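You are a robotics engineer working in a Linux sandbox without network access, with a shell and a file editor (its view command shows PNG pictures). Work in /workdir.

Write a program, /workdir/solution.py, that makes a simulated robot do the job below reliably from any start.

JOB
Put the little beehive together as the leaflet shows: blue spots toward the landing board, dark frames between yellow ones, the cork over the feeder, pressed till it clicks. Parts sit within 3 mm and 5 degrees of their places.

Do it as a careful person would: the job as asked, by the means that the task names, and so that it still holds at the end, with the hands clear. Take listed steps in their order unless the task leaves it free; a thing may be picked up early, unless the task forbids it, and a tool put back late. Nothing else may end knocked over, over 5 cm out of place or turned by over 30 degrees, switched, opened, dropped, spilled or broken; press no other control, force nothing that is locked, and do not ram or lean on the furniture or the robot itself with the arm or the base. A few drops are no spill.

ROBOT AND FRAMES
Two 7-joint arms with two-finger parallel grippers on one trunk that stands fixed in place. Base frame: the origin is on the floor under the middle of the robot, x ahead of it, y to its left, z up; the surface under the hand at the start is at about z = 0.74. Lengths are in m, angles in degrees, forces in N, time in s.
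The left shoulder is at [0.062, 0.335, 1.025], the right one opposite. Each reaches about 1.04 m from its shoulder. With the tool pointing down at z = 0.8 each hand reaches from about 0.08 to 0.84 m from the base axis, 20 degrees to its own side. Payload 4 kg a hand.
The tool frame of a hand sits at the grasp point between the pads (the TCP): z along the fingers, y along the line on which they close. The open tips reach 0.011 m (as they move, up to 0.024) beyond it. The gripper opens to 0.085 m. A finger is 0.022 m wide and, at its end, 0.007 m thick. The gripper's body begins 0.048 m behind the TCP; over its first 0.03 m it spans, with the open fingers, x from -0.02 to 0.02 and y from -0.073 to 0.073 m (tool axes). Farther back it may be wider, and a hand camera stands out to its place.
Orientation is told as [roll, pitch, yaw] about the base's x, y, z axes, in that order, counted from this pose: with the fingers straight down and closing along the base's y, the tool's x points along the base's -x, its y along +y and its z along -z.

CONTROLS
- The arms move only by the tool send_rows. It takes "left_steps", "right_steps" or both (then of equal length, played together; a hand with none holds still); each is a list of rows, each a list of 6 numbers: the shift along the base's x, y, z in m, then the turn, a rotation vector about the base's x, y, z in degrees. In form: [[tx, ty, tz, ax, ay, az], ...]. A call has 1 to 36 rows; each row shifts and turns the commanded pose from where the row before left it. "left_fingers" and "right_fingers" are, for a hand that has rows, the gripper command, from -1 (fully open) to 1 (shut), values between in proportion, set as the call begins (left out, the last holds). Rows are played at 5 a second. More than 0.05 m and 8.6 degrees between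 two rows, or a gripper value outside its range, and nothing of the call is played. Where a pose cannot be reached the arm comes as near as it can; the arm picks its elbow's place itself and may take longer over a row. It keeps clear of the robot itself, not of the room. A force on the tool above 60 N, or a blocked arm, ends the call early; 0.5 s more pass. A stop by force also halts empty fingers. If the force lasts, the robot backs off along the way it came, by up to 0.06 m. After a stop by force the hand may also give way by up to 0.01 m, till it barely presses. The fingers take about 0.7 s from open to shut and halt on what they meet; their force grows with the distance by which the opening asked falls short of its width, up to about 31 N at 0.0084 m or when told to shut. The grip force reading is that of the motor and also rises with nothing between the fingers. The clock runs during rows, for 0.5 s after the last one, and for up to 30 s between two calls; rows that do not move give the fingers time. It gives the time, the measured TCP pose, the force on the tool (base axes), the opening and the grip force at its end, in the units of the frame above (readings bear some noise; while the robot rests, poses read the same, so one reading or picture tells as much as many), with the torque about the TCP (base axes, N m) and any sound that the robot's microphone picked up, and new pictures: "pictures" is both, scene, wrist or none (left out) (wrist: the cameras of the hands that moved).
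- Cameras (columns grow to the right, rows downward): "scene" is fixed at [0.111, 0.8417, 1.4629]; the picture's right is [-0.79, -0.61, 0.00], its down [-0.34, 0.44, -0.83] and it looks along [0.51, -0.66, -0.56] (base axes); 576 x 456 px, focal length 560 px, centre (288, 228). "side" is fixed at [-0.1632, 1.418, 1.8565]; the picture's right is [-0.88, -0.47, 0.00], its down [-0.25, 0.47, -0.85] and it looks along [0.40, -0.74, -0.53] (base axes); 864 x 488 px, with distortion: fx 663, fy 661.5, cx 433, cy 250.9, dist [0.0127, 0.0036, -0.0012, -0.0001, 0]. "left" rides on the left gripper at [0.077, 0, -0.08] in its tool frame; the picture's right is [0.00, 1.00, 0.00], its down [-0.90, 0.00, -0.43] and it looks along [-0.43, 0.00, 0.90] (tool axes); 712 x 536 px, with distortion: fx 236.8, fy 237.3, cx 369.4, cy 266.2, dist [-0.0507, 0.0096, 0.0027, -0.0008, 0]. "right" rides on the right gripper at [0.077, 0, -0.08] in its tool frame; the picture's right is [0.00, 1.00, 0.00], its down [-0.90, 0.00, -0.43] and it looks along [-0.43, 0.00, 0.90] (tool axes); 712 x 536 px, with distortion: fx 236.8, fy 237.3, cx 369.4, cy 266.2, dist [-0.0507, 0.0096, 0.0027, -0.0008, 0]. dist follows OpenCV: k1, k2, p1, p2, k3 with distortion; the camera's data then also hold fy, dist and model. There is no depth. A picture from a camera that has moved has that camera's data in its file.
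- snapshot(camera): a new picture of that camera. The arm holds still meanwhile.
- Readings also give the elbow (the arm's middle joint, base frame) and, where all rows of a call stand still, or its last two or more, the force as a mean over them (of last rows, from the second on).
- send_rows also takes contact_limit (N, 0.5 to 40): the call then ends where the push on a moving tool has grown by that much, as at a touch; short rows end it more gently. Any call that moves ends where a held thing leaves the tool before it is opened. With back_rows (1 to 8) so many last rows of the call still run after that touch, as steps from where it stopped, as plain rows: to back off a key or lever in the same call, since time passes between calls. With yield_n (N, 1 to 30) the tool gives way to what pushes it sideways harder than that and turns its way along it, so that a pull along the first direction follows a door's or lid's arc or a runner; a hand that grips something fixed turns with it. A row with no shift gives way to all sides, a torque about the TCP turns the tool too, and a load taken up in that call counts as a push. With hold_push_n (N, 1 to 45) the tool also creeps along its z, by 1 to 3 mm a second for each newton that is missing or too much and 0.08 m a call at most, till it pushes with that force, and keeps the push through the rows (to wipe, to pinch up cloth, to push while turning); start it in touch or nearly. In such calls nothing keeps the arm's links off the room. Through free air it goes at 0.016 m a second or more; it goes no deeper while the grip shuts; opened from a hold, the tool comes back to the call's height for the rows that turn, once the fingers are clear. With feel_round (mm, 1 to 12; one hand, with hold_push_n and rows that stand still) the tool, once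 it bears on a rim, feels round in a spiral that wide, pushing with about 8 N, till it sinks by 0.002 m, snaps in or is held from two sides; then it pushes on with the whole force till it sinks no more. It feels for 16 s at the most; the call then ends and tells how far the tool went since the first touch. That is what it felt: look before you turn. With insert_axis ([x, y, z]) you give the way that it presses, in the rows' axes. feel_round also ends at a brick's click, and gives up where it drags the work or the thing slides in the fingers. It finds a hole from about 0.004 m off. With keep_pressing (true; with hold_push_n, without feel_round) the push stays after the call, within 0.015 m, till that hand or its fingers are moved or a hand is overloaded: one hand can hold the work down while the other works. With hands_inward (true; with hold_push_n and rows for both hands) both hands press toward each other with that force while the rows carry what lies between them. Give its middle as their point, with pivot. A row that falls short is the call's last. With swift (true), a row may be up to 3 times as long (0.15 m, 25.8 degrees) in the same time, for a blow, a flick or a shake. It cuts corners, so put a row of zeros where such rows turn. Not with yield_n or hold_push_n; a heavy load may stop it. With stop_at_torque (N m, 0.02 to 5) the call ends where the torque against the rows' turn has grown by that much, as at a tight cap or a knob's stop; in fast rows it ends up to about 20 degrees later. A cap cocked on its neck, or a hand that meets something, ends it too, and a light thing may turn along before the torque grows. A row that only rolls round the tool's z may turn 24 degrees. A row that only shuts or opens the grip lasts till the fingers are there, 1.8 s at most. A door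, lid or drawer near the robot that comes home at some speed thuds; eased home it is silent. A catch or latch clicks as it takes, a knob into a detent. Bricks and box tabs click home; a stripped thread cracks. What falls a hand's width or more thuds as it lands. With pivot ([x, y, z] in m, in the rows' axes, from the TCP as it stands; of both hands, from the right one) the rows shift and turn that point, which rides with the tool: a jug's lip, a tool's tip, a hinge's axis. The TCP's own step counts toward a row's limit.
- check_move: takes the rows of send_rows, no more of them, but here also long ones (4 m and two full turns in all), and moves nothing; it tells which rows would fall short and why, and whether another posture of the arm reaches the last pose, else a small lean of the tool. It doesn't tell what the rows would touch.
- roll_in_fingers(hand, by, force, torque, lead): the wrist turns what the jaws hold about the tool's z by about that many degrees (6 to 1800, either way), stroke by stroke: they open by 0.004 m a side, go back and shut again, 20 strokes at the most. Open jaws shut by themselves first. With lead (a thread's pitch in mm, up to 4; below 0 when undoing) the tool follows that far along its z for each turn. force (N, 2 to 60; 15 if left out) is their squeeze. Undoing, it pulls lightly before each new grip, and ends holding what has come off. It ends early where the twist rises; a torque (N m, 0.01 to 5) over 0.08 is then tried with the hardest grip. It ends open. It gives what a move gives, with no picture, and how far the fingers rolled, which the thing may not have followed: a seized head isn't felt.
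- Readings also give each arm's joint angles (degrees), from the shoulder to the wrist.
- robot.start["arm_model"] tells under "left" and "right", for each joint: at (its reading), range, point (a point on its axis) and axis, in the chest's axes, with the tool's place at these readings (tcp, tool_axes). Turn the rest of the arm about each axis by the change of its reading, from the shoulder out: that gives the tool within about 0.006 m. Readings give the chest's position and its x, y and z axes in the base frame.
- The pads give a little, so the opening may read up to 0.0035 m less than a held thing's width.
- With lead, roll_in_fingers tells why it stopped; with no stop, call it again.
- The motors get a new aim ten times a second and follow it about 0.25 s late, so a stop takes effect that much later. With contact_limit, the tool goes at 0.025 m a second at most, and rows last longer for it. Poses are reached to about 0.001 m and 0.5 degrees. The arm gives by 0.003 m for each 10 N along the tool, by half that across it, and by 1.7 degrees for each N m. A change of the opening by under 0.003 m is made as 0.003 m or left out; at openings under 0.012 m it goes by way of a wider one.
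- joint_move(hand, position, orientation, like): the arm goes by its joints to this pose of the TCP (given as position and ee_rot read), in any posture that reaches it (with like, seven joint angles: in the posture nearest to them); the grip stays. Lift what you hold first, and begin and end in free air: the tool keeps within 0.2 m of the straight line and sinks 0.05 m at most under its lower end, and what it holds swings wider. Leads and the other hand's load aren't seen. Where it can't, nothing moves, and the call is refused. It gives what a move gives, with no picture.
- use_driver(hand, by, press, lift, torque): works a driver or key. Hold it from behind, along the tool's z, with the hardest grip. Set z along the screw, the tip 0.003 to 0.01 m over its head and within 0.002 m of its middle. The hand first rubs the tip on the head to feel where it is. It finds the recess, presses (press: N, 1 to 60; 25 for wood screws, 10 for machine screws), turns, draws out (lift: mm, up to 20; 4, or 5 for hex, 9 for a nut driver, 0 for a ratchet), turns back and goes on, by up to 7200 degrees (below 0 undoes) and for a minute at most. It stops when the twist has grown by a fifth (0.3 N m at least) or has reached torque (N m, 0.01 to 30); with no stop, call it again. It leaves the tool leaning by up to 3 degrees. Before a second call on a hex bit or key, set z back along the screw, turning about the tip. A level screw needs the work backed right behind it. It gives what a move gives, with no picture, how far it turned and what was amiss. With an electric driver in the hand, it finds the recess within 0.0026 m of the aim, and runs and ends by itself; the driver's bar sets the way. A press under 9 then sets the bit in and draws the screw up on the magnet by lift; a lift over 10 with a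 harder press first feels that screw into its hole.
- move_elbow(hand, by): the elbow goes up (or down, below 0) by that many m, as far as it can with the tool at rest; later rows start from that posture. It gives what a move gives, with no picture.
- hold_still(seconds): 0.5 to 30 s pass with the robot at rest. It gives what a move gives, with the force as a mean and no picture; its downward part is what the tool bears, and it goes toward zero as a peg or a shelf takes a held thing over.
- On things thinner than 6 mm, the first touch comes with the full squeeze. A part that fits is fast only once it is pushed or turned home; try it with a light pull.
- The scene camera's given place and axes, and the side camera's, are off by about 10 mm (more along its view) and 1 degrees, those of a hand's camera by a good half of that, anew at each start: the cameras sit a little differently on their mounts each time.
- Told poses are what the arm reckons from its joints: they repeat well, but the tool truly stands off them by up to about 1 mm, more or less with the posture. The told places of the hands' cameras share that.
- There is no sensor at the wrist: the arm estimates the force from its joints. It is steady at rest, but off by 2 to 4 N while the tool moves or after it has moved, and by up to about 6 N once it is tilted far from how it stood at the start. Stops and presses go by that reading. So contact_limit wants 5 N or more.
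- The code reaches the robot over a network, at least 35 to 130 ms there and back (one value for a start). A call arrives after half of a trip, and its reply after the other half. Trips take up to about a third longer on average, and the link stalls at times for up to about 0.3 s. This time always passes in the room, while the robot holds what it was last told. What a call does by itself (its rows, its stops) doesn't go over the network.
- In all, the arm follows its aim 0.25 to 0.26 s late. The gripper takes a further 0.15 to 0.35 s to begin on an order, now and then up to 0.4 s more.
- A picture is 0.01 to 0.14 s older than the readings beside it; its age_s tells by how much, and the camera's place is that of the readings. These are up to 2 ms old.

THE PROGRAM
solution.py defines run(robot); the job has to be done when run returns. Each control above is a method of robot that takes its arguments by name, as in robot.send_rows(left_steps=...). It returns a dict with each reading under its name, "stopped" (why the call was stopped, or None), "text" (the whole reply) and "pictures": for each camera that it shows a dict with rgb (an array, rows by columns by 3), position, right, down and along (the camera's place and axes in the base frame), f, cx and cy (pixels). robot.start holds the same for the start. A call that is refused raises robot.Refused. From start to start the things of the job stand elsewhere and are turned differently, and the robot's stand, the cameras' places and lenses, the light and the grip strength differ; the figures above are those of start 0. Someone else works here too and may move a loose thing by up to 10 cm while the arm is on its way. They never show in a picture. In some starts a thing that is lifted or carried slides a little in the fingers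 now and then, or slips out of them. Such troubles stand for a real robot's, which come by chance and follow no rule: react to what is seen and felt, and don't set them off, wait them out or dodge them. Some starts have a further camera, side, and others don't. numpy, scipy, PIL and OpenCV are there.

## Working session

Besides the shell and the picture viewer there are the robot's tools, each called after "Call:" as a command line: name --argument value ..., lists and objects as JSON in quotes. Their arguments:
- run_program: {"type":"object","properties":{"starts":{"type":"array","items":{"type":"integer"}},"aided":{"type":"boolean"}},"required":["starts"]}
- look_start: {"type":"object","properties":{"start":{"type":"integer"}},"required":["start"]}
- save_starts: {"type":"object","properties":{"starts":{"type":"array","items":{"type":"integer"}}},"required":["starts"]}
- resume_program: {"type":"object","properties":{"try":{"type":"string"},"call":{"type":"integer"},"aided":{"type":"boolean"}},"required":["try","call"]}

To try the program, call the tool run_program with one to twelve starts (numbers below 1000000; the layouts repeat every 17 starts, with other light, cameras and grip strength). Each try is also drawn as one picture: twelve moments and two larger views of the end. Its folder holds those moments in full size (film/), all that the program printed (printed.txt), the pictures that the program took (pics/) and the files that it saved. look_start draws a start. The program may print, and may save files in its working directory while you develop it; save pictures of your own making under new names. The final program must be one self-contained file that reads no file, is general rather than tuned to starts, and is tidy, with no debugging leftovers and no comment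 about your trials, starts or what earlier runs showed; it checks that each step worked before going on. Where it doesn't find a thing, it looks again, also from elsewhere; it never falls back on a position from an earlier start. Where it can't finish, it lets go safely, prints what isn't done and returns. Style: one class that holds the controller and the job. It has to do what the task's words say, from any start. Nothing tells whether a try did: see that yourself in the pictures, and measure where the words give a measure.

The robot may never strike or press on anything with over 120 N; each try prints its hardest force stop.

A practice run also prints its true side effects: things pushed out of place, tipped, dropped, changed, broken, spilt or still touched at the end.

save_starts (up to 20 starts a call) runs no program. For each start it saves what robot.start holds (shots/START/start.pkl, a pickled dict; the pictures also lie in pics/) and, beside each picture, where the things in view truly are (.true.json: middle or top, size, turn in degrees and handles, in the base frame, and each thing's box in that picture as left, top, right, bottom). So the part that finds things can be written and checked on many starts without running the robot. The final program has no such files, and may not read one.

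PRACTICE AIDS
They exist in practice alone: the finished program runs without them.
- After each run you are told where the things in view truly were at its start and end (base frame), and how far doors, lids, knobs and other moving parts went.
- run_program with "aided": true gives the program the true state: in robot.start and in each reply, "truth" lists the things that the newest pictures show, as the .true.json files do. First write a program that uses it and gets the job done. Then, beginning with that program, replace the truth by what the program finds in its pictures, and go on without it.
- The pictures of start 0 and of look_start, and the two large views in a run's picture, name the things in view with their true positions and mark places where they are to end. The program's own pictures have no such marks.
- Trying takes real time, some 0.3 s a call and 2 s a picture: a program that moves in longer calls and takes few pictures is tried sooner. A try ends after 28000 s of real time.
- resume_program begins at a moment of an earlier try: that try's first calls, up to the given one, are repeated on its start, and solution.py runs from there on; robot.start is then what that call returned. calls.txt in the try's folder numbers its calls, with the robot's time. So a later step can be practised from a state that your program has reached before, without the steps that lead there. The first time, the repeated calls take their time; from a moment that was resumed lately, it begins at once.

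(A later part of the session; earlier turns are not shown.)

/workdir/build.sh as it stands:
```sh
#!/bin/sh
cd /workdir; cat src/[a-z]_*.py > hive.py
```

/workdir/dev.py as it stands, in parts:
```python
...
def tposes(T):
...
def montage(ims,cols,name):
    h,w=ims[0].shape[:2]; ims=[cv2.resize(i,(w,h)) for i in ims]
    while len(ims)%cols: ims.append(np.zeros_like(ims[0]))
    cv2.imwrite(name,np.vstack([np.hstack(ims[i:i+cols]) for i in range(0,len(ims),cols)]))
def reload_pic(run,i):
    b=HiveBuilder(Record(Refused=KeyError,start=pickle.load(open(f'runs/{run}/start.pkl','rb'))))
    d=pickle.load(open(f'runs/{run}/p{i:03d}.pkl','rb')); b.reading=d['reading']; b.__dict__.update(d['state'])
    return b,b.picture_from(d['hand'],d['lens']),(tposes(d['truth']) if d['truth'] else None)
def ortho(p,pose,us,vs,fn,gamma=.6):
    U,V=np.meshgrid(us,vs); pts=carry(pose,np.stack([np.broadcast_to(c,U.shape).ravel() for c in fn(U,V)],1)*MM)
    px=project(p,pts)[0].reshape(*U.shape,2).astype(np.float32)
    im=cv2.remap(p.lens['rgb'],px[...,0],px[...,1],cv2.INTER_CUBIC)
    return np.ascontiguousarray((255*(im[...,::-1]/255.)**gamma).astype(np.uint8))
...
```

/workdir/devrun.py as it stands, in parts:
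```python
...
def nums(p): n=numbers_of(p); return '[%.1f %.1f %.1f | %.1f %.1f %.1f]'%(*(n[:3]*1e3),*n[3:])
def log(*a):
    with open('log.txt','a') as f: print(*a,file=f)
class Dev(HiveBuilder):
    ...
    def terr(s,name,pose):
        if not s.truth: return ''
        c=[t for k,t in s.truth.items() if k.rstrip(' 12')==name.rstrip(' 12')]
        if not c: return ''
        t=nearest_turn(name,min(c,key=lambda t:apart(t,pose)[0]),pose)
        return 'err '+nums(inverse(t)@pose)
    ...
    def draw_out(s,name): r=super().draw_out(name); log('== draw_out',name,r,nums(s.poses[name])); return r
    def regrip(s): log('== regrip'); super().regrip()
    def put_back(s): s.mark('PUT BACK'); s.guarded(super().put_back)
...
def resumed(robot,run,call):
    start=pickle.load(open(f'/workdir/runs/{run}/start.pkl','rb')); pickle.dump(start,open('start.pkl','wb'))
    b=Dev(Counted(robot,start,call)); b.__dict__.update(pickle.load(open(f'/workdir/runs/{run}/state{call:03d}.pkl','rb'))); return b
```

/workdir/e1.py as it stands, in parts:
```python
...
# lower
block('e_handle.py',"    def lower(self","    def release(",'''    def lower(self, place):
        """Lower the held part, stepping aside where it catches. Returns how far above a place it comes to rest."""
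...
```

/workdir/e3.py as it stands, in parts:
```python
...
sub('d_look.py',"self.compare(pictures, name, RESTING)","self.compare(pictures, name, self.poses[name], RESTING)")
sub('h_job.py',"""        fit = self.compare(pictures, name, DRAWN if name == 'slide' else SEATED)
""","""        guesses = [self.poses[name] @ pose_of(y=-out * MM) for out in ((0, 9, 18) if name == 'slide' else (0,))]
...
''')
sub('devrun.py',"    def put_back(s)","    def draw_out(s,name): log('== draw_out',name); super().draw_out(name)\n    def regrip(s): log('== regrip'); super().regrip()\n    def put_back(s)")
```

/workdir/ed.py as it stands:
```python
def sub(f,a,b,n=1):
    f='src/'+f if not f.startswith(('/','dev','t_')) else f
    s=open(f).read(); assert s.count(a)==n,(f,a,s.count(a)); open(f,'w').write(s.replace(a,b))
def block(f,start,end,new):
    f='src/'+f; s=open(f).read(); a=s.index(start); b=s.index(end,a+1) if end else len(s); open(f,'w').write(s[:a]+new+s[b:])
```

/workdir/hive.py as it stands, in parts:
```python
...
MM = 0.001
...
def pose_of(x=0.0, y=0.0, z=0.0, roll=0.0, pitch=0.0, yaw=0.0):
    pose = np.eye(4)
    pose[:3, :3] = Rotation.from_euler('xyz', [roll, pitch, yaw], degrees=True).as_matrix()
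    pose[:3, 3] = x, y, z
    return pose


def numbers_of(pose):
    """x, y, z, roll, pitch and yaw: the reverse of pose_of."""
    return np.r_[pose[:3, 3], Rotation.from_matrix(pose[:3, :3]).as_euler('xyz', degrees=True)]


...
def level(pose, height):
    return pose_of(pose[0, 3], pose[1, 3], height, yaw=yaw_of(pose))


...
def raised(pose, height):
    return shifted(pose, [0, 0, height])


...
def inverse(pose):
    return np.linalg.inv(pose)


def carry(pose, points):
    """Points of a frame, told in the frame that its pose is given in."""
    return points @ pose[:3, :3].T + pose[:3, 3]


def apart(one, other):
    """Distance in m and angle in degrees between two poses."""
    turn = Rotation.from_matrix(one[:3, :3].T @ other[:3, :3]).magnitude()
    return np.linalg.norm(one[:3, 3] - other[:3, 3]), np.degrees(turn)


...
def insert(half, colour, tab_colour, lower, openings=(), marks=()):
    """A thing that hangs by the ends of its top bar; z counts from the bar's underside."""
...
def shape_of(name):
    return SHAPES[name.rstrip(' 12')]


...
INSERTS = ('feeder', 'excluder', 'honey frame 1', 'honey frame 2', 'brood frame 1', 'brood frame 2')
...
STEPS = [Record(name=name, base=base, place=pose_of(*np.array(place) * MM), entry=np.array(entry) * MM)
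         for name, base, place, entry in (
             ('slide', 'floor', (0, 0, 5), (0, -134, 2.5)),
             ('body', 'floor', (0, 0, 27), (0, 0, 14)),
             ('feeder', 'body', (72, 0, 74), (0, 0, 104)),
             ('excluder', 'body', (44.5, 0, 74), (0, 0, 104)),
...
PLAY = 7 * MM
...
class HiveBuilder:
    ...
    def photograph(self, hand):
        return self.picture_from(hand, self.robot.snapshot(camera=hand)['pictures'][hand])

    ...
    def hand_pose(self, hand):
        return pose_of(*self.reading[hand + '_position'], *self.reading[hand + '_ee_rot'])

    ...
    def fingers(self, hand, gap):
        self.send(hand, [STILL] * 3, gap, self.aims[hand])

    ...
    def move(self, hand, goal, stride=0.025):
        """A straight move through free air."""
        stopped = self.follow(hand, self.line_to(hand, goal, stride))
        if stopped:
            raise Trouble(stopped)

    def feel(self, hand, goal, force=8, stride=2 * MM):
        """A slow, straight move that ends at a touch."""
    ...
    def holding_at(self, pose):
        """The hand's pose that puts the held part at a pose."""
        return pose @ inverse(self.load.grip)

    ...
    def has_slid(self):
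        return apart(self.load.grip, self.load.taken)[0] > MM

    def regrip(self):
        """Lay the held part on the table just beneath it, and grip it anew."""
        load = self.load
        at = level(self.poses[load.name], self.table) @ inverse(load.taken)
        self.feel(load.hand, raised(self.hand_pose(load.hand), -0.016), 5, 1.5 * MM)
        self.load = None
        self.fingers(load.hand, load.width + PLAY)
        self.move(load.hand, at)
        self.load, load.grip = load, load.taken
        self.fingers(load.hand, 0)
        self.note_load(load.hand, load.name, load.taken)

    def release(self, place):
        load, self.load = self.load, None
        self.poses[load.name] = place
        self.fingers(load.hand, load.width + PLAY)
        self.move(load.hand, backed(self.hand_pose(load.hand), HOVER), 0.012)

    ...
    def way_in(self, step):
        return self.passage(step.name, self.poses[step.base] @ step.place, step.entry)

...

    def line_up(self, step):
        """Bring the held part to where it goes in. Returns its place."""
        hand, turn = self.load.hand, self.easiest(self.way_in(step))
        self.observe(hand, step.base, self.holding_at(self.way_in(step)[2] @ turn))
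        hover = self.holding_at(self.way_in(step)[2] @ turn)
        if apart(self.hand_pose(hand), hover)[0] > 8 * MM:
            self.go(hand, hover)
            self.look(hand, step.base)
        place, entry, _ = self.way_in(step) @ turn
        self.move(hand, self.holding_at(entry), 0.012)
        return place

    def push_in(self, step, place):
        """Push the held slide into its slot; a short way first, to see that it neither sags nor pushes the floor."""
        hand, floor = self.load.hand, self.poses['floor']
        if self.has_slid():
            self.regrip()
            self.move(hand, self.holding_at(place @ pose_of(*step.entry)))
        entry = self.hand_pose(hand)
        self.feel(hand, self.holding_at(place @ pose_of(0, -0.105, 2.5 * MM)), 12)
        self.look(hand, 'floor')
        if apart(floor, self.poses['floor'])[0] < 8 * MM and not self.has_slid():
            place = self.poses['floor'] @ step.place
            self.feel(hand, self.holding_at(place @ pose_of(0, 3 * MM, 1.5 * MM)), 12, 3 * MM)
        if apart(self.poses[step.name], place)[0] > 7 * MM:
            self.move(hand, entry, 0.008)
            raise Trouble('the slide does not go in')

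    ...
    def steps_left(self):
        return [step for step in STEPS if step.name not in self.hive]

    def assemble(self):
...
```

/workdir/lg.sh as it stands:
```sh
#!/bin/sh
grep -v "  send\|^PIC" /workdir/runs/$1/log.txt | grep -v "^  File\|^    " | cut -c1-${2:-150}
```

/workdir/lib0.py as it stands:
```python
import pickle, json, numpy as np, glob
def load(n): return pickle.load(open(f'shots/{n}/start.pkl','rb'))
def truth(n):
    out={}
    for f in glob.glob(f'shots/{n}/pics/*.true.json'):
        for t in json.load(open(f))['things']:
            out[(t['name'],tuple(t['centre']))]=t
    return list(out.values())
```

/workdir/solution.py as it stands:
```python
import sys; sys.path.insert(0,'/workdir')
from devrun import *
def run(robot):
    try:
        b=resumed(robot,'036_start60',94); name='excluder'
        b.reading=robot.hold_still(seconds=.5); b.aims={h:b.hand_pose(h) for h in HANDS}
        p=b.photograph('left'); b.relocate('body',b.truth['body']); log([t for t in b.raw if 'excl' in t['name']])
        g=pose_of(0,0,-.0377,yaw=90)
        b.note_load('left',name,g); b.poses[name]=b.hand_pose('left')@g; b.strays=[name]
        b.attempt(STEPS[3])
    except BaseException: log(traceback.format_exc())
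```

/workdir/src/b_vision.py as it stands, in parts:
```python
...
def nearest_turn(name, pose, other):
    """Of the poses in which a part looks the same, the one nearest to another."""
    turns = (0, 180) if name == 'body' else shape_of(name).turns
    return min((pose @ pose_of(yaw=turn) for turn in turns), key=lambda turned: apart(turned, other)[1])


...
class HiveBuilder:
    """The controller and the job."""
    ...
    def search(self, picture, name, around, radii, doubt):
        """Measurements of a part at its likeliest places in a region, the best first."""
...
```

```bash
cd /workdir && python - <<'E'
from ed import *
block('e_handle.py','    def regrip(self):','    def release(self, place):','''    def regrip(self, rest):
        """Stand the held part at a pose, and grip it anew."""
        load = self.load
        self.move(load.hand, self.holding_at(raised(rest, 8 * MM)), 0.012)
        self.feel(load.hand, self.holding_at(raised(rest, -8 * MM)), 5, 1.5 * MM)
        self.load = None
        self.fingers(load.hand, load.width + PLAY)
        self.move(load.hand, rest @ inverse(load.taken))
        self.load, load.grip = load, load.taken
        self.fingers(load.hand, 0)
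        self.note_load(load.hand, load.name, load.taken)
        self.move(load.hand, self.holding_at(raised(rest, 8 * MM)))

''')
sub('h_job.py','''        place, entry, _ = self.way_in(step) @ turn
        self.move(hand, self.holding_at(entry), 0.012)
        return place
''','''        place, entry, _ = self.way_in(step) @ turn
        if self.has_slid() and step.name == 'slide':
            self.regrip(level(entry, self.table))
        elif self.has_slid() and step.name in INSERTS:
            self.regrip(self.on_end_wall(step) @ turn)
        self.move(hand, self.holding_at(entry), 0.012)
        return place
''')
sub('h_job.py','''        if self.has_slid():
            self.regrip()
            self.move(hand, self.holding_at(place @ pose_of(*step.entry)))
        entry = self.hand_pose(hand)
''','''        entry = self.hand_pose(hand)
''')
sub('h_job.py','''    def line_up(self, step):
        """Bring the held part to where it goes in. Returns its place."""
''','''    def on_end_wall(self, step):
        """The pose of a step's part when it stands on the nearer end wall of the body."""
        depth = -shape_of(step.name).boxes[:, 2].min()
        return self.poses['body'] @ pose_of(np.sign(step.place[0, 3]) * 99 * MM, 0, 103 * MM + depth)

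    def line_up(self, step):
        """Bring the held part to where it goes in, with a fresh grip if it has slid. Returns its place."""
''')
sub('devrun.py',"def regrip(s): log('== regrip'); super().regrip()","""def regrip(s,rest): log('== regrip',s.load.name,'slid',nums(inverse(s.load.taken)@s.load.grip)); super().regrip(rest); s.photograph(s.load.hand); log('  after regrip',s.terr(s.load.name,s.poses[s.load.name]))
    slides={}
    def note_load(s,hand,name,taken):
        super().note_load(hand,name,taken)
        if name in s.slides:
            d=s.slides.pop(name); load=s.load; s.load=None; log('### INJECTED SLIDE',name,d)
            s.fingers(hand,load.width+.005); s.move(hand,s.hand_pose(hand)@pose_of(z=d[0]*MM)@pose_of(z=-.02)@pose_of(pitch=d[1])@pose_of(z=.02)); s.fingers(hand,0); s.load=load""")
E
./build.sh; sed -n '/def line_up/,/def seat/p' hive.py; grep "=== " runs/036_start60/log.txt runs/033_start52/log.txt | cut -c1-100; ls runs/036_start60/state* runs/033_start52/state*
```

```text
    def line_up(self, step):
        """Bring the held part to where it goes in, with a fresh grip if it has slid. Returns its place."""
        hand, turn = self.load.hand, self.easiest(self.way_in(step))
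        self.observe(hand, step.base, self.holding_at(self.way_in(step)[2] @ turn))
        hover = self.holding_at(self.way_in(step)[2] @ turn)
        if apart(self.hand_pose(hand), hover)[0] > 8 * MM:
            self.go(hand, hover)
            self.look(hand, step.base)
        place, entry, _ = self.way_in(step) @ turn
        if self.has_slid() and step.name == 'slide':
            self.regrip(level(entry, self.table))
        elif self.has_slid() and step.name in INSERTS:
            self.regrip(self.on_end_wall(step) @ turn)
        self.move(hand, self.holding_at(entry), 0.012)
        return place

    def push_in(self, step, place):
        """Push the held slide into its slot; a short way first, to see that it neither sags nor pushes the floor."""
        hand, floor = self.load.hand, self.poses['floor']
        entry = self.hand_pose(hand)
        self.feel(hand, self.holding_at(place @ pose_of(0, -0.105, 2.5 * MM)), 12)
        self.look(hand, 'floor')
        if apart(floor, self.poses['floor'])[0] < 8 * MM and not self.has_slid():
            place = self.poses['floor'] @ step.place
            self.feel(hand, self.holding_at(place @ pose_of(0, 3 * MM, 1.5 * MM)), 12, 3 * MM)
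        if apart(self.poses[step.name], place)[0] > 7 * MM:
            self.move(hand, entry, 0.008)
            raise Trouble('the slide does not go in')

    def seat(self, step, place):
runs/036_start60/log.txt:=== INSTALL slide  (call 23)
runs/036_start60/log.txt:=== INSTALL body  (call 55)
runs/036_start60/log.txt:=== INSTALL feeder  (call 75)
runs/036_start60/log.txt:=== INSTALL excluder  (call 94)
runs/036_start60/log.txt:=== INSTALL honey frame 1  (call 113)
runs/036_start60/log.txt:=== INSTALL honey frame 2  (call 132)
runs/036_start60/log.txt:=== INSTALL brood frame 1  (call 151)
runs/036_start60/log.txt:=== INSTALL brood frame 2  (call 170)
runs/036_start60/log.txt:=== INSTALL cover  (call 190)
runs/036_start60/log.txt:=== INSTALL cork  (call 209)
runs/036_start60/log.txt:=== INSTALL roof  (call 232)
runs/033_start52/log.txt:=== INSTALL slide  (call 23)
runs/033_start52/log.txt:=== INSTALL body  (call 46)
runs/033_start52/log.txt:=== INSTALL feeder  (call 67)
runs/033_start52/log.txt:=== INSTALL excluder  (call 86)
runs/033_start52/log.txt:=== INSTALL honey frame 1  (call 107)
runs/033_start52/log.txt:=== INSTALL honey frame 2  (call 126)
runs/033_start52/log.txt:=== INSTALL brood frame 1  (call 145)
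runs/033_start52/log.txt:=== SETTLE ['brood frame 1']  (call 155)
runs/033_start52/log.txt:=== UPRIGHT brood frame 1  (call 179)
runs/033_start52/log.txt:=== INSTALL brood frame 1  (call 191)
runs/033_start52/log.txt:=== INSTALL brood frame 2  (call 210)
runs/033_start52/log.txt:=== SETTLE ['honey frame 1']  (call 229)
runs/033_start52/log.txt:=== INSTALL honey frame 1  (call 253)
runs/033_start52/log.txt:=== INSTALL cover  (call 253)
runs/033_start52/log.txt:=== SETTLE ['cover']  (call 263)
runs/033_start52/log.txt:=== INSTALL cover  (call 288)
runs/033_start52/log.txt:=== INSTALL cork  (call 308)
runs/033_start52/log.txt:=== SETTLE ['cork']  (call 318)
runs/033_start52/log.txt:=== INSTALL cork  (call 343)
runs/033_start52/log.txt:=== INSTALL roof  (call 365)
runs/033_start52/state023.pkl
runs/033_start52/state046.pkl
runs/033_start52/state067.pkl
runs/033_start52/state086.pkl
runs/033_start52/state107.pkl
runs/033_start52/state126.pkl
runs/033_start52/state145.pkl
runs/033_start52/state155.pkl
runs/033_start52/state179.pkl
runs/033_start52/state191.pkl
runs/033_start52/state210.pkl
runs/033_start52/state229.pkl
runs/033_start52/state253.pkl
runs/033_start52/state263.pkl
runs/033_start52/state288.pkl
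runs/033_start52/state308.pkl
runs/033_start52/state318.pkl
runs/033_start52/state343.pkl
runs/033_start52/state365.pkl
runs/036_start60/state023.pkl
runs/036_start60/state055.pkl
runs/036_start60/state075.pkl
runs/036_start60/state094.pkl
runs/036_start60/state113.pkl
runs/036_start60/state132.pkl
runs/036_start60/state151.pkl
runs/036_start60/state170.pkl
runs/036_start60/state190.pkl
runs/036_start60/state209.pkl
runs/036_start60/state232.pkl
```

```bash
cd /workdir && cat > sol_res.py <<'E'
import sys; sys.path.insert(0,'/workdir')
from devrun import *
import json
def run(robot):
    try:
        c=json.load(open('/workdir/res.json'))
        b=resumed(robot,c['run'],c['call']); b.drops=c.get('drops',{}); b.slides=c.get('slides',{}); b.cap=40; Dev.survey=lambda s:None
        if c.get('until'): Dev.steps_left=lambda s:[] if c['until'] in s.hive else HiveBuilder.steps_left(s)
        b.assemble()
    except BaseException: log(traceback.format_exc())
E
cp sol_res.py solution.py; echo '{"run":"036_start60","call":23,"until":"brood frame 2","slides":{"slide":[5,0],"feeder":[6,0],"excluder":[7,0],"honey frame 1":[5,0],"honey frame 2":[8,0],"brood frame 1":[3,0],"brood frame 2":[6,4]}}' > res.json
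```

```text
(no output)
```

Call:
resume_program --try "036_start60" --call 23 --aided true

```text
start 60: the program ran to its end; ended at 683 s after 302 calls; force stops 0; side effects: none; picture: runs/044_start60/film.png
truly, at the start (base frame, m): hive floor middle [0.62, 0.201, 0.756], turned -83.0 degrees; floor slide middle [0.395, 0.185, 0.752], turned -3.0 degrees; hive body middle [0.362, 0.449, 0.791], turned -88.0 degrees; honey frame middle [0.37, 0.033, 0.793], turned -90.0 degrees; brood frame middle [0.37, -0.052, 0.793], turned -90.0 degrees; brood frame middle [0.37, -0.177, 0.793], turned -90.0 degrees; honey frame middle [0.37, -0.135, 0.793], turned -90.0 degrees; queen excluder middle [0.37, -0.093, 0.794], turned -90.0 degrees; hive feeder middle [0.37, -0.009, 0.794], turned -90.0 degrees; inner cover middle [0.562, -0.08, 0.755], turned -94.0 degrees; hive roof middle [0.558, 0.591, 0.778], turned -96.0 degrees; feed cork middle [0.504, -0.262, 0.752], turned 15.0 degrees
truly, at the end (base frame, m): hive floor middle [0.625, 0.227, 0.756], turned -83.0 degrees; floor slide middle [0.603, 0.206, 0.757], turned -83.0 degrees; hive body middle [0.627, 0.209, 0.818], turned -83.0 degrees; honey frame middle [0.629, 0.188, 0.818], turned -82.0 degrees; brood frame middle [0.625, 0.219, 0.818], turned -83.0 degrees; brood frame middle [0.621, 0.25, 0.818], turned -83.0 degrees; honey frame middle [0.617, 0.283, 0.818], turned -82.0 degrees; queen excluder middle [0.633, 0.163, 0.819], turned -83.0 degrees; hive feeder middle [0.636, 0.138, 0.819], turned -83.0 degrees; inner cover middle [0.562, -0.08, 0.755], turned -94.0 degrees; hive roof middle [0.558, 0.591, 0.778], turned -96.0 degrees; feed cork middle [0.504,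 -0.262, 0.752], turned 15.0 degrees; copper boiler middle [0.41, -0.84, 0.775], turned -90.0 degrees; copper column middle [0.55, -0.785, 0.765], turned -90.0 degrees
the brood frame 1 left the fingers
```

```bash
cd /workdir && ./lg.sh 044_start60 | grep -v "  look" | cut -c1-140
```

```text
=== INSTALL slide  (call 23)
SITE [620.9 212.7 739.8 | 0.0 0.0 -83.1] False []
SITE [623.7 206.7 739.8 | 0.0 0.0 -82.8] True []
== lift slide right cost 0.0 w 14 [0.0 -92.5 28.0 | 0.0 0.0 -90.0] lean 0
### INJECTED SLIDE slide [5, 0]
  held slide chg [-0.0 0.1 -5.4 | -0.1 0.0 -0.0] err [-0.1 1.0 0.4 | -0.2 0.1 0.3]
  held slide chg [0.0 0.0 -0.1 | -0.0 0.0 -0.0] err [-0.3 1.6 0.8 | -0.2 0.1 0.3]
== regrip slide slid [-0.0 0.1 -5.5 | -0.1 0.0 -0.0]
  after regrip err [0.5 1.0 0.5 | 0.0 0.1 -0.7]
  held slide chg [0.0 0.0 0.0 | 0.0 0.0 0.0] err [0.3 0.7 0.3 | 0.0 0.0 -0.7]
  CHECK slide True g 0.29 s 0.58 off 0.3 0.0 allowed 3 err [4.5 -19.5 -2.1 | 0.4 -1.7 0.3]
=== INSTALL body  (call 67)
== lift body left cost 0.0 w 6 [0.0 61.0 108.9 | 0.0 0.0 180.0] lean 0
  held body chg [0.3 -0.2 -10.8 | 0.0 0.0 -0.1] err [0.4 -2.6 -0.3 | 0.1 -0.2 0.3]
  held body chg [0.0 0.2 -0.4 | 0.0 -0.0 0.0] err [-0.2 -2.5 -1.0 | 0.0 -0.1 -0.2]
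  LOWER high -2.6
  CHECK body True g 0.91 s 0.97 off 0.6 0.1 allowed 4 err [-0.3 -1.4 -0.3 | 0.0 -0.1 0.4]
=== INSTALL feeder  (call 87)
== lift feeder left cost 0.0 w 8 [0.0 0.0 33.9 | 0.0 0.0 90.0] lean 0
### INJECTED SLIDE feeder [6, 0]
  held feeder chg [0.0 -0.1 -6.7 | 0.0 -0.0 0.0] err [-0.4 0.9 -0.3 | 0.0 -0.0 0.2]
== regrip feeder slid [0.0 -0.1 -6.7 | 0.0 -0.0 0.0]
  after regrip err [-0.8 1.3 -0.2 | 0.4 0.0 -0.3]
  LOWER high 0.6
  CHECK feeder True g 0.73 s 0.96 off 0.9 0.2 allowed 3 err [0.3 2.1 -1.4 | 0.5 -0.7 0.2]
=== INSTALL excluder  (call 118)
== lift excluder left cost 0.0 w 8 [0.0 0.0 33.9 | 0.0 0.0 90.0] lean 0
### INJECTED SLIDE excluder [7, 0]
  held excluder chg [-0.1 -0.1 -7.6 | 0.0 0.0 -0.0] err [-0.1 1.7 -0.3 | -0.1 -0.1 -0.4]
== regrip excluder slid [-0.1 -0.1 -7.6 | 0.0 0.0 -0.0]
  after regrip err [-0.5 1.8 -0.2 | -0.0 -0.1 -0.4]
  LOWER high 0.4
  CHECK excluder True g 0.77 s 0.92 off 1.7 0.6 allowed 3 err [-0.5 1.0 -1.0 | -1.0 -0.3 0.1]
=== INSTALL honey frame 1  (call 153)
== lift honey frame 1 left cost 0.0 w 8 [0.0 0.0 33.9 | 0.0 0.0 90.0] lean 0
### INJECTED SLIDE honey frame 1 [5, 0]
  held honey frame 1 chg [0.1 -0.0 -4.3 | -0.0 -0.0 0.0] err [-0.8 0.4 1.1 | 0.2 0.1 0.2]
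== regrip honey frame 1 slid [0.1 -0.0 -4.3 | -0.0 -0.0 0.0]
  after regrip err [-1.2 0.5 0.1 | -0.2 0.3 -0.3]
  LOWER high 0.8
  CHECK honey frame 1 True g 0.97 s 0.94 off 0.3 0.2 allowed 3 err [-0.5 1.7 -0.2 | -0.0 -0.4 -0.3]
=== INSTALL honey frame 2  (call 184)
== lift honey frame 2 left cost 0.0 w 8 [0.0 0.0 33.9 | 0.0 0.0 90.0] lean 0
### INJECTED SLIDE honey frame 2 [8, 0]
  held honey frame 2 chg [-0.1 -0.1 -8.4 | -0.0 0.0 -0.0] err [-0.5 1.5 0.4 | -0.2 -0.1 0.3]
  held honey frame 2 chg [0.0 -0.0 0.4 | 0.0 -0.0 0.0] err [-0.2 1.4 0.6 | -0.2 -0.1 0.3]
== regrip honey frame 2 slid [-0.1 -0.2 -8.0 | -0.0 0.0 -0.0]
  after regrip err [0.4 -0.2 -0.2 | -0.1 0.0 -0.4]
  LOWER high 0.4
  CHECK honey frame 2 True g 0.78 s 0.94 off 0.5 0.3 allowed 3 err [-0.0 1.8 -0.8 | 0.6 -0.6 -0.2]
=== INSTALL brood frame 1  (call 217)
== lift brood frame 1 left cost 0.0 w 8 [0.0 0.0 33.9 | 0.0 0.0 90.0] lean 0
### INJECTED SLIDE brood frame 1 [3, 0]
!!! TROUBLE Trouble('the brood frame 1 left the fingers')
=== SETTLE ['brood frame 1']  (call 228)
  RING first 60 [ 0.368  -0.1775  0.8378] 1.0627838003742645 0.055 8
  RING first 68 [ 0.368  -0.1747  0.7925] 0.9877658539120489 0.06 4
  FOUND brood frame 1 met 0.78 s 0.49 [368.4 -175.9 815.8 | -0.3 0.7 -89.6] tilt 1 true tilt 0 err [-1.8  1.4 -0.2]
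=== INSTALL brood frame 1  (call 252)
== lift brood frame 1 left cost 0.0 w 8 [0.0 0.0 33.9 | 0.0 0.0 90.0] lean 0
  held brood frame 1 chg [0.0 0.0 0.0 | 0.0 0.0 0.0] err [-0.4 2.1 0.4 | 0.0 0.0 0.4]
  LOWER high 1.4
  CHECK brood frame 1 True g 0.84 s 0.91 off 0.7 0.2 allowed 3 err [-1.0 2.0 0.2 | 0.7 -0.3 0.7]
=== INSTALL brood frame 2  (call 271)
== lift brood frame 2 left cost 0.0 w 8 [0.0 0.0 33.9 | 0.0 0.0 90.0] lean 0
### INJECTED SLIDE brood frame 2 [6, 4]
  held brood frame 2 chg [0.1 0.3 -4.8 | 0.0 -0.0 0.0] err [-0.4 -1.9 4.3 | 0.2 -0.1 0.3]
== regrip brood frame 2 slid [0.1 0.3 -4.8 | 0.0 -0.0 0.0]
  after regrip err [-0.7 -2.0 0.1 | 0.3 0.2 0.4]
  LOWER high 2.6
  CHECK brood frame 2 True g 0.78 s 0.94 off 0.6 0.0 allowed 3 err [-0.7 1.4 0.1 | 0.1 0.4 0.5]
  CHECK feeder True g 0.73 s 0.92 off 1.1 1.5 allowed 4 err [-1.1 2.1 -2.4 | 2.1 -0.8 -1.0]
  CHECK excluder True g 0.86 s 0.88 off 1.8 1.8 allowed 4 err [-0.1 1.9 -0.8 | 3.4 -0.2 -1.2]
  CHECK honey frame 1 True g 0.88 s 0.94 off 0.3 0.3 allowed 4 err [-0.9 1.1 -0.5 | 0.3 0.0 -0.2]
  CHECK honey frame 2 True g 0.94 s 0.91 off 0.3 0.4 allowed 4 err [-1.0 1.0 -0.9 | -0.6 0.4 -0.0]
  CHECK brood frame 1 True g 0.76 s 0.94 off 0.6 0.1 allowed 4 err [-0.2 1.3 0.0 | 0.7 -0.4 0.5]
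```

```bash
cd /workdir && ls runs/035_start56 runs/035_start56/film | head -30; ls runs/035_start56/pics | tail -5; cat runs/035_start56/printed.txt | head; head -30 t_chk.py; grep -h "CHECK excluder" runs/03[0-4]*/log.txt runs/02[5-9]*/log.txt 2>/dev/null | cut -c1-120 | tail -30
```

```text
runs/035_start56:
calls.txt
film
film.png
pics
printed.txt
solution.py

runs/035_start56/film:
00_0s.png
01_31s.png
02_53s.png
03_104s.png
04_138s.png
05_174s.png
06_216s.png
07_272s.png
08_341s.png
09_432s.png
10_511s.png
11_616s.png
286_left.png
293_left.json
293_left.png
295_left.json
295_left.png
from dev import *
from devrun import nums
import re
for f in sorted(glob.glob('runs/02[245]_*/log.txt')):
    run=f.split('/')[1]; pics=[]
    for l in open(f):
        m=re.match(r'PIC (\d+)',l)
        if m: pics.append(int(m.group(1)))
        if l.startswith('  CHECK slide'):
            ps=[reload_pic(run,i) for i in pics[-2:]]; b=ps[-1][0]; T=ps[-1][2]; P=[x[1] for x in ps]
            b.poses['slide']=b.poses['floor']@STEPS[0].place
            ok=b.measure_base(P,'floor'); out=[]
            for d in (SEATED,DRAWN):
                fit=b.compare(P,'slide',d); out.append('g %.2f off %.1f err %s'%(fit.grade,b.misfit(STEPS[0],fit.pose)[0]*1e3,(inverse(T['slide'])@fit.pose)[:3,3].round(4)*1e3))
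            print(run,ok,'true off %.1f'%(apart(T['floor']@STEPS[0].place,T['slide'])[0]*1e3),*out)
  CHECK excluder g 0.90 s 0.94 off 1.2 0.9 allowed 3 err [-0.6 -0.0 -0.2 | -0.8 0.4 -0.1]
  CHECK excluder g 0.91 s 0.88 off 1.5 1.5 allowed 4 err [0.2 0.2 -1.1 | 0.6 1.4 0.6]
  CHECK excluder g 0.90 s 0.88 off 2.2 0.5 allowed 4 err [0.3 -0.5 -1.2 | -0.4 0.2 -0.2]
  CHECK excluder g 0.73 s 0.94 off 1.8 2.0 allowed 3 err [0.2 0.4 -1.1 | 1.9 -0.3 -0.4]
  CHECK excluder g 0.90 s 0.88 off 1.7 1.0 allowed 4 err [0.7 -0.3 1.2 | 0.9 -0.2 -0.8]
  CHECK excluder g 0.77 s 0.91 off 1.0 0.7 allowed 3 err [-0.3 -0.3 -0.3 | 0.7 -0.1 -0.5]
  CHECK excluder g 0.83 s 0.88 off 0.8 2.0 allowed 4 err [-0.3 0.8 0.3 | 1.9 -0.3 -0.5]
  CHECK excluder g 0.91 s 0.91 off 1.1 0.8 allowed 3 err [-0.2 0.0 -0.4 | -0.7 0.3 0.1]
  CHECK excluder g 0.87 s 0.82 off 1.9 1.0 allowed 4 err [-0.8 0.9 -0.7 | -0.2 0.9 0.1]
  CHECK excluder g 0.81 s 0.94 off 1.6 0.5 allowed 3 err [-0.8 0.4 -0.4 | 0.1 0.4 -0.3]
  CHECK excluder g 0.78 s 0.88 off 2.1 0.6 allowed 4 err [-0.6 0.5 -0.1 | 0.6 -0.1 0.1]
  CHECK excluder g 0.80 s 0.94 off 1.8 1.9 allowed 3 err [0.0 1.5 -1.9 | 1.4 -1.2 0.3]
  CHECK excluder g 0.84 s 0.92 off 1.6 1.0 allowed 3 err [-0.6 -0.4 -1.5 | -0.5 0.8 -0.8]
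  CHECK excluder g 0.80 s 0.91 off 1.4 0.4 allowed 3 err [-0.3 -0.1 -1.2 | -0.4 0.0 0.1]
  CHECK excluder g 0.69 s 0.88 off 1.9 0.1 allowed 4 err [-0.5 0.3 -1.0 | -0.1 -0.0 0.2]
  CHECK excluder g 0.83 s 0.88 off 1.3 0.1 allowed 3 err [-0.4 -0.2 -1.1 | 0.0 0.0 0.2]
  CHECK excluder g 0.99 s 0.76 off 2.1 0.4 allowed 4 err [1.3 -1.3 -0.7 | 0.3 -0.2 0.1]
  CHECK excluder g 0.73 s 0.91 off 1.7 0.4 allowed 3 err [0.0 -0.6 -1.0 | 0.2 -0.2 0.1]
```

```bash
cd /workdir && grep -n "INSTALL excluder" -A48 runs/044_start60/log.txt | cut -c1-170 | tail -32
```

```text
146-  send l 22 None  [634.1 162.6 984.3 | -0.1 0.1 -172.4] F [-0.2, 0.6, -0.1] g 0.0081 J [14, 43, -4, 54, 3, 83, -25]  
147-PIC 38 left [634.1 162.6 984.3 | -0.1 0.1 -172.4] t 277.7
148-  look body True g 0.98 s 0.90 chg [-0.2 -0.1 0.0 | 0.0 0.0 0.1] err [-0.2 -1.9 -0.2 | 0.0 0.0 0.5]
149-  held excluder chg [-0.1 -0.1 -7.6 | 0.0 0.0 -0.0] err [-0.1 1.7 -0.3 | -0.1 -0.1 -0.4]
150-== regrip excluder slid [-0.1 -0.1 -7.6 | 0.0 0.0 -0.0]
151-  send l 7 None  [640.4 108.7 986.2 | -0.1 0.1 -172.4] F [0.8, -0.8, -1.2] g 0.0081 J [20, 47, -4, 46, 3, 87, -30]  
152-  send l 13 None {'contact_limit': 5} [640.6 109.0 976.7 | 0.0 0.0 -172.4] F [-0.1, -0.5, 0.3] g 0.0081 J [19, 47, -4, 47, 3, 86, -30] stopped in row 11 (left hand): 
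153-  send l 6 None {'contact_limit': 5} [640.5 109.0 976.7 | 0.0 0.0 -172.4] F [-0.2, -0.7, 0.0] g 0.0081 J [19, 47, -4, 47, 3, 85, -30] stopped in row 4 (left hand): th
154-  send l 3 0.015099999999999999  [640.5 109.0 976.7 | 0.0 0.0 -172.4] F [-0.3, -0.5, -0.3] g 0.0152 J [19, 47, -4, 47, 3, 85, -30]  
155-  send l 2 None  [640.8 109.0 969.5 | 0.0 0.0 -172.4] F [0.9, -1.1, 1.2] g 0.0152 J [19, 47, -4, 48, 3, 84, -30]  
156-  send l 3 0  [640.8 109.0 969.7 | -0.1 0.0 -172.4] F [1.0, -1.1, 1.5] g 0.0081 J [19, 47, -4, 48, 3, 84, -30]  
157-PIC 39 left [640.8 109.0 969.7 | -0.1 0.0 -172.4] t 288.8
158-  send l 2 None  [640.3 108.2 977.7 | -0.1 0.0 -172.4] F [0.0, -1.6, 0.3] g 0.0081 J [20, 47, -4, 47, 3, 86, -30]  
159-PIC 40 left [640.3 108.2 977.7 | -0.1 0.0 -172.4] t 290.0
160-  after regrip err [-0.5 1.8 -0.2 | -0.0 -0.1 -0.4]
161-  send l 7 None  [633.1 162.5 978.9 | 0.0 0.0 -172.4] F [1.6, -1.1, 0.0] g 0.0081 J [15, 43, -4, 55, 3, 82, -25]  
162-  send l 16 None  [630.3 182.1 978.5 | 0.1 0.0 -142.7] F [0.6, -0.7, 0.0] g 0.0081 J [16, 42, 3, 58, -2, 80, -50]  
163-  send l 27 None {'contact_limit': 5} [630.1 181.6 926.7 | 0.1 -0.1 -142.7] F [0.6, 0.5, -0.1] g 0.0081 J [16, 43, 3, 64, -2, 73, -50]  
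164-  send l 19 None  [632.8 161.7 926.2 | 0.0 0.0 -172.5] F [0.0, -1.5, -0.5] g 0.0081 J [14, 45, -4, 62, 3, 74, -26]  
165-  send l 45 None {'contact_limit': 5} [633.5 161.5 875.1 | 0.0 0.0 -172.5] F [-0.9, 0.4, 3.2] g 0.0081 J [14, 48, -4, 66, 3, 66, -26]  
166-  LOWER high 0.4
167-  send l 3 0.015099999999999999  [633.5 161.5 873.0 | 0.0 0.0 -172.5] F [-0.3, 0.3, 0.5] g 0.0152 J [14, 48, -4, 66, 3, 66, -26]  
168-  send l 5 None  [633.4 160.1 908.8 | 0.0 0.0 -172.5] F [-0.3, -1.7, -1.0] g 0.0152 J [15, 46, -4, 63, 3, 71, -26]  
169-  send l 4 None  [585.0 159.0 949.4 | 0.0 0.1 -172.5] F [1.4, -0.6, 0.0] g 0.0152 J [16, 37, -4, 72, 3, 71, -27]  
170-PIC 41 left [585.0 159.0 949.4 | 0.0 0.1 -172.5] t 323.8
171-  send l 5 None  [537.3 255.3 949.2 | 0.1 0.0 -172.5] F [1.2, -1.5, 0.2] g 0.0152 J [6, 28, -4, 87, 2, 64, -18]  
172-PIC 42 left [537.3 255.3 949.2 | 0.1 0.0 -172.5] t 325.9
173-  CHECK excluder True g 0.77 s 0.92 off 1.7 0.6 allowed 3 err [-0.5 1.0 -1.0 | -1.0 -0.3 0.1]
174-=== INSTALL honey frame 1  (call 153)
175-  send l 13 0.026000000000000002  [370.2 -137.3 884.6 | -0.4 -0.1 -179.8] F [0.6, -1.3, -0.9] g 0.026 J [53, 43, -7, 74, 5, 64, -60]  
176-PIC 43 left [370.2 -137.3 884.6 | -0.4 -0.1 -179.8] t 330.5
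177-  look honey frame 1 True g 0.84 s 0.94 chg [1.5 1.5 0.0 | 0.0 0.0 -0.1] err [0.1 1.2 -0.2 | 0.0 0.0 0.0]
```

```bash
cd /workdir && sed -n 1,60p dev.py
```

```text
from hive import *
import hive,pickle,glob,os
from lib0 import load,truth
np.set_printoptions(precision=3,suppress=True,linewidth=200)
NM={'hive floor':'floor','floor slide':'slide','hive body':'body','hive feeder':'feeder','queen excluder':'excluder','honey frame':'honey frame','brood frame':'brood frame','inner cover':'cover','feed cork':'cork','hive roof':'roof'}
INS=('feeder','excluder','honey frame','brood frame')
def tposes(T):
    out={}
    for t in sorted(T,key=lambda t:-t['centre'][1]):
        if t['name'] not in NM: continue
        k=NM[t['name']]; P=pose_of(*t['centre'][:2],t['foot_top_z'][0],yaw=t['yaw'])
        if k=='floor': P=P@pose_of(.0185)
        if k=='slide': P=P@pose_of(0,.0236)
        if k in INS: P=raised(P,.068 if 'frame' in k else .066)
        if 'frame' in k: k+=' 2' if k+' 1' in out else ' 1'
        out[k]=P
    return out
def start_truth(n):
    P=tposes(truth(n)); f=P['feeder']; P['rack']=pose_of(f[0,3],f[1,3]-.063,.74,yaw=-90); return P
def overlay(b,pic,poses,scale=2,doubt=RESTING):
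    im=cv2.resize((255*(pic.lens['rgb'][...,::-1]/255.)**.8).astype(np.uint8),None,fx=scale,fy=scale,interpolation=cv2.INTER_CUBIC)
    old=b.poses; b.poses=dict(poses)
    for n,p in poses.items():
        e=b.edge_matches(pic,n,p,p,doubt,2)
        if e is None: continue
        for u,f,er in zip(e.pixels,e.found,e.errors):
            col=(0,0,255) if not f else (0,255,0) if abs(er)<.8 else (255,0,255)
            cv2.circle(im,tuple(np.round(((u+.5)*scale-.5)*16).astype(int)),14,col,-1,cv2.LINE_AA,4)
    b.poses=old
    return np.ascontiguousarray(im[::-1,::-1])
def montage(ims,cols,name):
    h,w=ims[0].shape[:2]; ims=[cv2.resize(i,(w,h)) for i in ims]
    while len(ims)%cols: ims.append(np.zeros_like(ims[0]))
    cv2.imwrite(name,np.vstack([np.hstack(ims[i:i+cols]) for i in range(0,len(ims),cols)]))
def reload_pic(run,i):
    b=HiveBuilder(Record(Refused=KeyError,start=pickle.load(open(f'runs/{run}/start.pkl','rb'))))
    d=pickle.load(open(f'runs/{run}/p{i:03d}.pkl','rb')); b.reading=d['reading']; b.__dict__.update(d['state'])
    return b,b.picture_from(d['hand'],d['lens']),(tposes(d['truth']) if d['truth'] else None)
def ortho(p,pose,us,vs,fn,gamma=.6):
    U,V=np.meshgrid(us,vs); pts=carry(pose,np.stack([np.broadcast_to(c,U.shape).ravel() for c in fn(U,V)],1)*MM)
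    px=project(p,pts)[0].reshape(*U.shape,2).astype(np.float32)
    im=cv2.remap(p.lens['rgb'],px[...,0],px[...,1],cv2.INTER_CUBIC)
    return np.ascontiguousarray((255*(im[...,::-1]/255.)**gamma).astype(np.uint8))
def reload_state(run,call):
    b=HiveBuilder(Record(Refused=KeyError,start=pickle.load(open(f'runs/{run}/start.pkl','rb'))))
    b.__dict__.update(pickle.load(open(f'runs/{run}/state{call:03d}.pkl','rb'))); return b
```

```bash
cd /workdir && cat > t_final.py <<'E'
from dev import *
import collections
res=collections.defaultdict(list)
for d in sorted(glob.glob('runs/02[2-9]_*')+glob.glob('runs/03*')+glob.glob('runs/04*')):
    best={}
    for f in sorted(glob.glob(d+'/p*.pkl')):
        p=pickle.load(open(f,'rb'))
        if not p.get('truth') or 'state' not in p: continue
        T=tposes(p['truth']); hive_=p['state']['hive']
        for st in STEPS:
            if st.name in hive_ or (st.name=='roof' and f==sorted(glob.glob(d+'/p*.pkl'))[-1] and 'cork' in hive_):
                base=st.base if st.name!='roof' else 'body'
                if base not in T: continue
                place=T[base]@(st.place if st.name!='roof' else pose_of(z=.095))
                c=[t for k,t in T.items() if k.rstrip(' 12')==st.name.rstrip(' 12')]
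                if not c: continue
                t=nearest_turn(st.name,min(c,key=lambda t:apart(t,place)[0]),place)
                n=numbers_of(inverse(place)@t)
                if np.linalg.norm(n[:3])<.012: best[st.name]=np.r_[n[:3]*1e3,n[5]]
    for k,v in best.items(): res[k].append(v)
for st in STEPS:
    v=np.array(res[st.name]); print('%-14s n %2d mean %s sd %s max dist %.1f'%(st.name,len(v),v.mean(0).round(1),v.std(0).round(1),np.linalg.norm(v[:,:3],axis=1).max()))
E
python t_final.py
```

```text
slide          n 32 mean [-0.  -0.9  0.   0.1] sd [0.6 1.6 0.  0.3] max dist 9.1
body           n 33 mean [-0.1 -0.   0.   0.1] sd [0.5 0.5 0.  0.3] max dist 1.4
feeder         n 28 mean [-0.1  0.3  0.  -0. ] sd [0.3 0.7 0.  0.3] max dist 1.5
excluder       n 19 mean [ 1.6 -0.1  0.  -0.1] sd [0.5 0.6 0.  0.2] max dist 2.6
honey frame 1  n 18 mean [-0.1 -0.2  0.   0.2] sd [0.4 0.7 0.  0.4] max dist 1.6
honey frame 2  n 18 mean [-0.5 -0.   0.   0.1] sd [0.6 0.7 0.  0.2] max dist 1.6
brood frame 1  n 18 mean [-0.2 -0.1  0.   0.1] sd [0.5 0.6 0.  0.2] max dist 1.1
brood frame 2  n 15 mean [-0.1  0.   0.  -0.1] sd [0.6 0.7 0.  0.4] max dist 1.6
cover          n 15 mean [-0.2  0.  -0.  -0.1] sd [0.6 0.7 0.  0.2] max dist 1.4
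cork           n 15 mean [-0.2  0.   0.7  4.1] sd [0.3 0.4 0.  7.8] max dist 1.2
roof           n 14 mean [-0.4  0.2 -0.  -0.1] sd [0.7 0.8 0.  0.3] max dist 1.4
```

```bash
cd /workdir && grep -n "44\.5\|0\.0445\|'excluder', *'body'\|\.046" *.py src_bak*/b_vision.py | grep -v "^hive.py" | cut -c1-200 | head -20; ls pics | head -80; ls start0 start0/pics
```

```text
probe.py:8:        if any(k in t['name'] for k in('excluder','body','feeder')): log({k:t[k] for k in t if k not in('box',)})
t_z.py:15:for run,ks,c,yaw in (('023_start29',range(58,66),(.407,.1),129),('023_start30',range(61,69),(.473,.046),-142)):
t_z.py:22:b,p,T=reload_pic('023_start30',62); ims.append(best('023_start30',range(61,69),pose_of(.473,.046,b.table+.019,yaw=-90+8)@pose_of(0,.023),us,vs,lambda U,V:(U,V,0)))
src_bak1/b_vision.py:49:             ('excluder', 'body', (44.5, 0, 74), (0, 0, 104)),
src_bak2/b_vision.py:59:             ('excluder', 'body', (44.5, 0, 74), (0, 0, 104)),
src_bak3/b_vision.py:60:             ('excluder', 'body', (44.5, 0, 74), (0, 0, 104)),
src_bak4/b_vision.py:60:             ('excluder', 'body', (44.5, 0, 74), (0, 0, 104)),
src_bak5/b_vision.py:60:             ('excluder', 'body', (44.5, 0, 74), (0, 0, 104)),
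src_bak6/b_vision.py:60:             ('excluder', 'body', (44.5, 0, 74), (0, 0, 104)),
leaf.png
m.png
map15.png
map16.png
map17.png
map18.png
map19.png
map20.png
map21.png
map22.png
map52.png
map53.png
map54.png
map55.png
map7.png
map8.png
s1.png
s2.png
s3.png
s4.png
scenes0.png
scenes1.png
sheet.png
v.png
world15.pkl
world16.pkl
world17.pkl
world18.pkl
world19.pkl
world20.pkl
world21.pkl
world22.pkl
world52.pkl
world53.pkl
world54.pkl
world55.pkl
world7.pkl
world8.pkl
start0:
pics

start0/pics:
000_left.json
000_left.png
000_right.json
000_right.png
000_scene.json
000_scene.png
000_side.json
000_side.png
```

```bash
cd /workdir && cat > t_ex.py <<'E'
from dev import *
import re,sys
for run in ('044_start60','036_start60','033_start52','033_start53','033_start55','030_start50'):
    pic=0; last=None; rows=[]; on=False
    for l in open(f'runs/{run}/log.txt'):
        m=re.match(r'PIC (\d+)',l)
        if m: pic=int(m.group(1))
        if l.startswith('=== INSTALL'): on='excluder' in l
        if on and l.startswith('  send'): last=l
        if on and 'LOWER' in l: low=last
        if on and 'CHECK excluder' in l:
            T=tposes(pickle.load(open(f'runs/{run}/p{pic:03d}.pkl','rb'))['truth'])
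            h=np.array(re.search(r'\[([-\d. ]+)\|',low).group(1).split(),float)/1e3
            print(run,'hand',carry(inverse(T['body']),h)*1e3,'part',(inverse(T['body'])@T['excluder'])[:3,3]*1e3, re.search(r'F \[[^\]]*\]',low).group(0))
            on=False
E
python t_ex.py
```

```text
044_start60 hand [ 45.709  -1.079 108.1  ] part [45.396  0.471 74.   ] F [-0.9, 0.4, 3.2]
036_start60 hand [ 45.76   -1.488 109.   ] part [45.274 -0.521 74.   ] F [1.2, -2.6, -0.5]
033_start52 hand [ 46.114  -0.41  108.8  ] part [46.007 -0.606 74.   ] F [-0.3, -1.0, 0.9]
033_start53 hand [ 45.541  -0.371 108.3  ] part [45.177  0.063 74.   ] F [-1.7, -0.1, 0.1]
033_start55 hand [ 46.391  -0.91  108.3  ] part [45.993 -0.803 74.   ] F [0.4, 0.8, -1.3]
030_start50 hand [ 45.583  -1.396 114.8  ] part [45.993 -0.803 74.   ] F [-1.4, 1.0, 0.1]
```

```bash
cd /workdir && cat > t_in.py <<'E'
from dev import *
ims=[]
for i in (24,25,26,27):
    b,p,T=reload_pic('044_start60',i)
    print(i,b.hive,b.load and b.load.name)
    ims.append(ortho(p,T['body'],np.arange(-115,115,.3),np.arange(-75,75,.3),lambda U,V:(U,-V,74)))
montage(ims,2,'v.png')
E
python t_in.py
```

```text
24 ['floor', 'slide'] body
25 ['floor', 'slide'] body
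26 ['floor', 'slide'] None
27 ['floor', 'slide'] None
```

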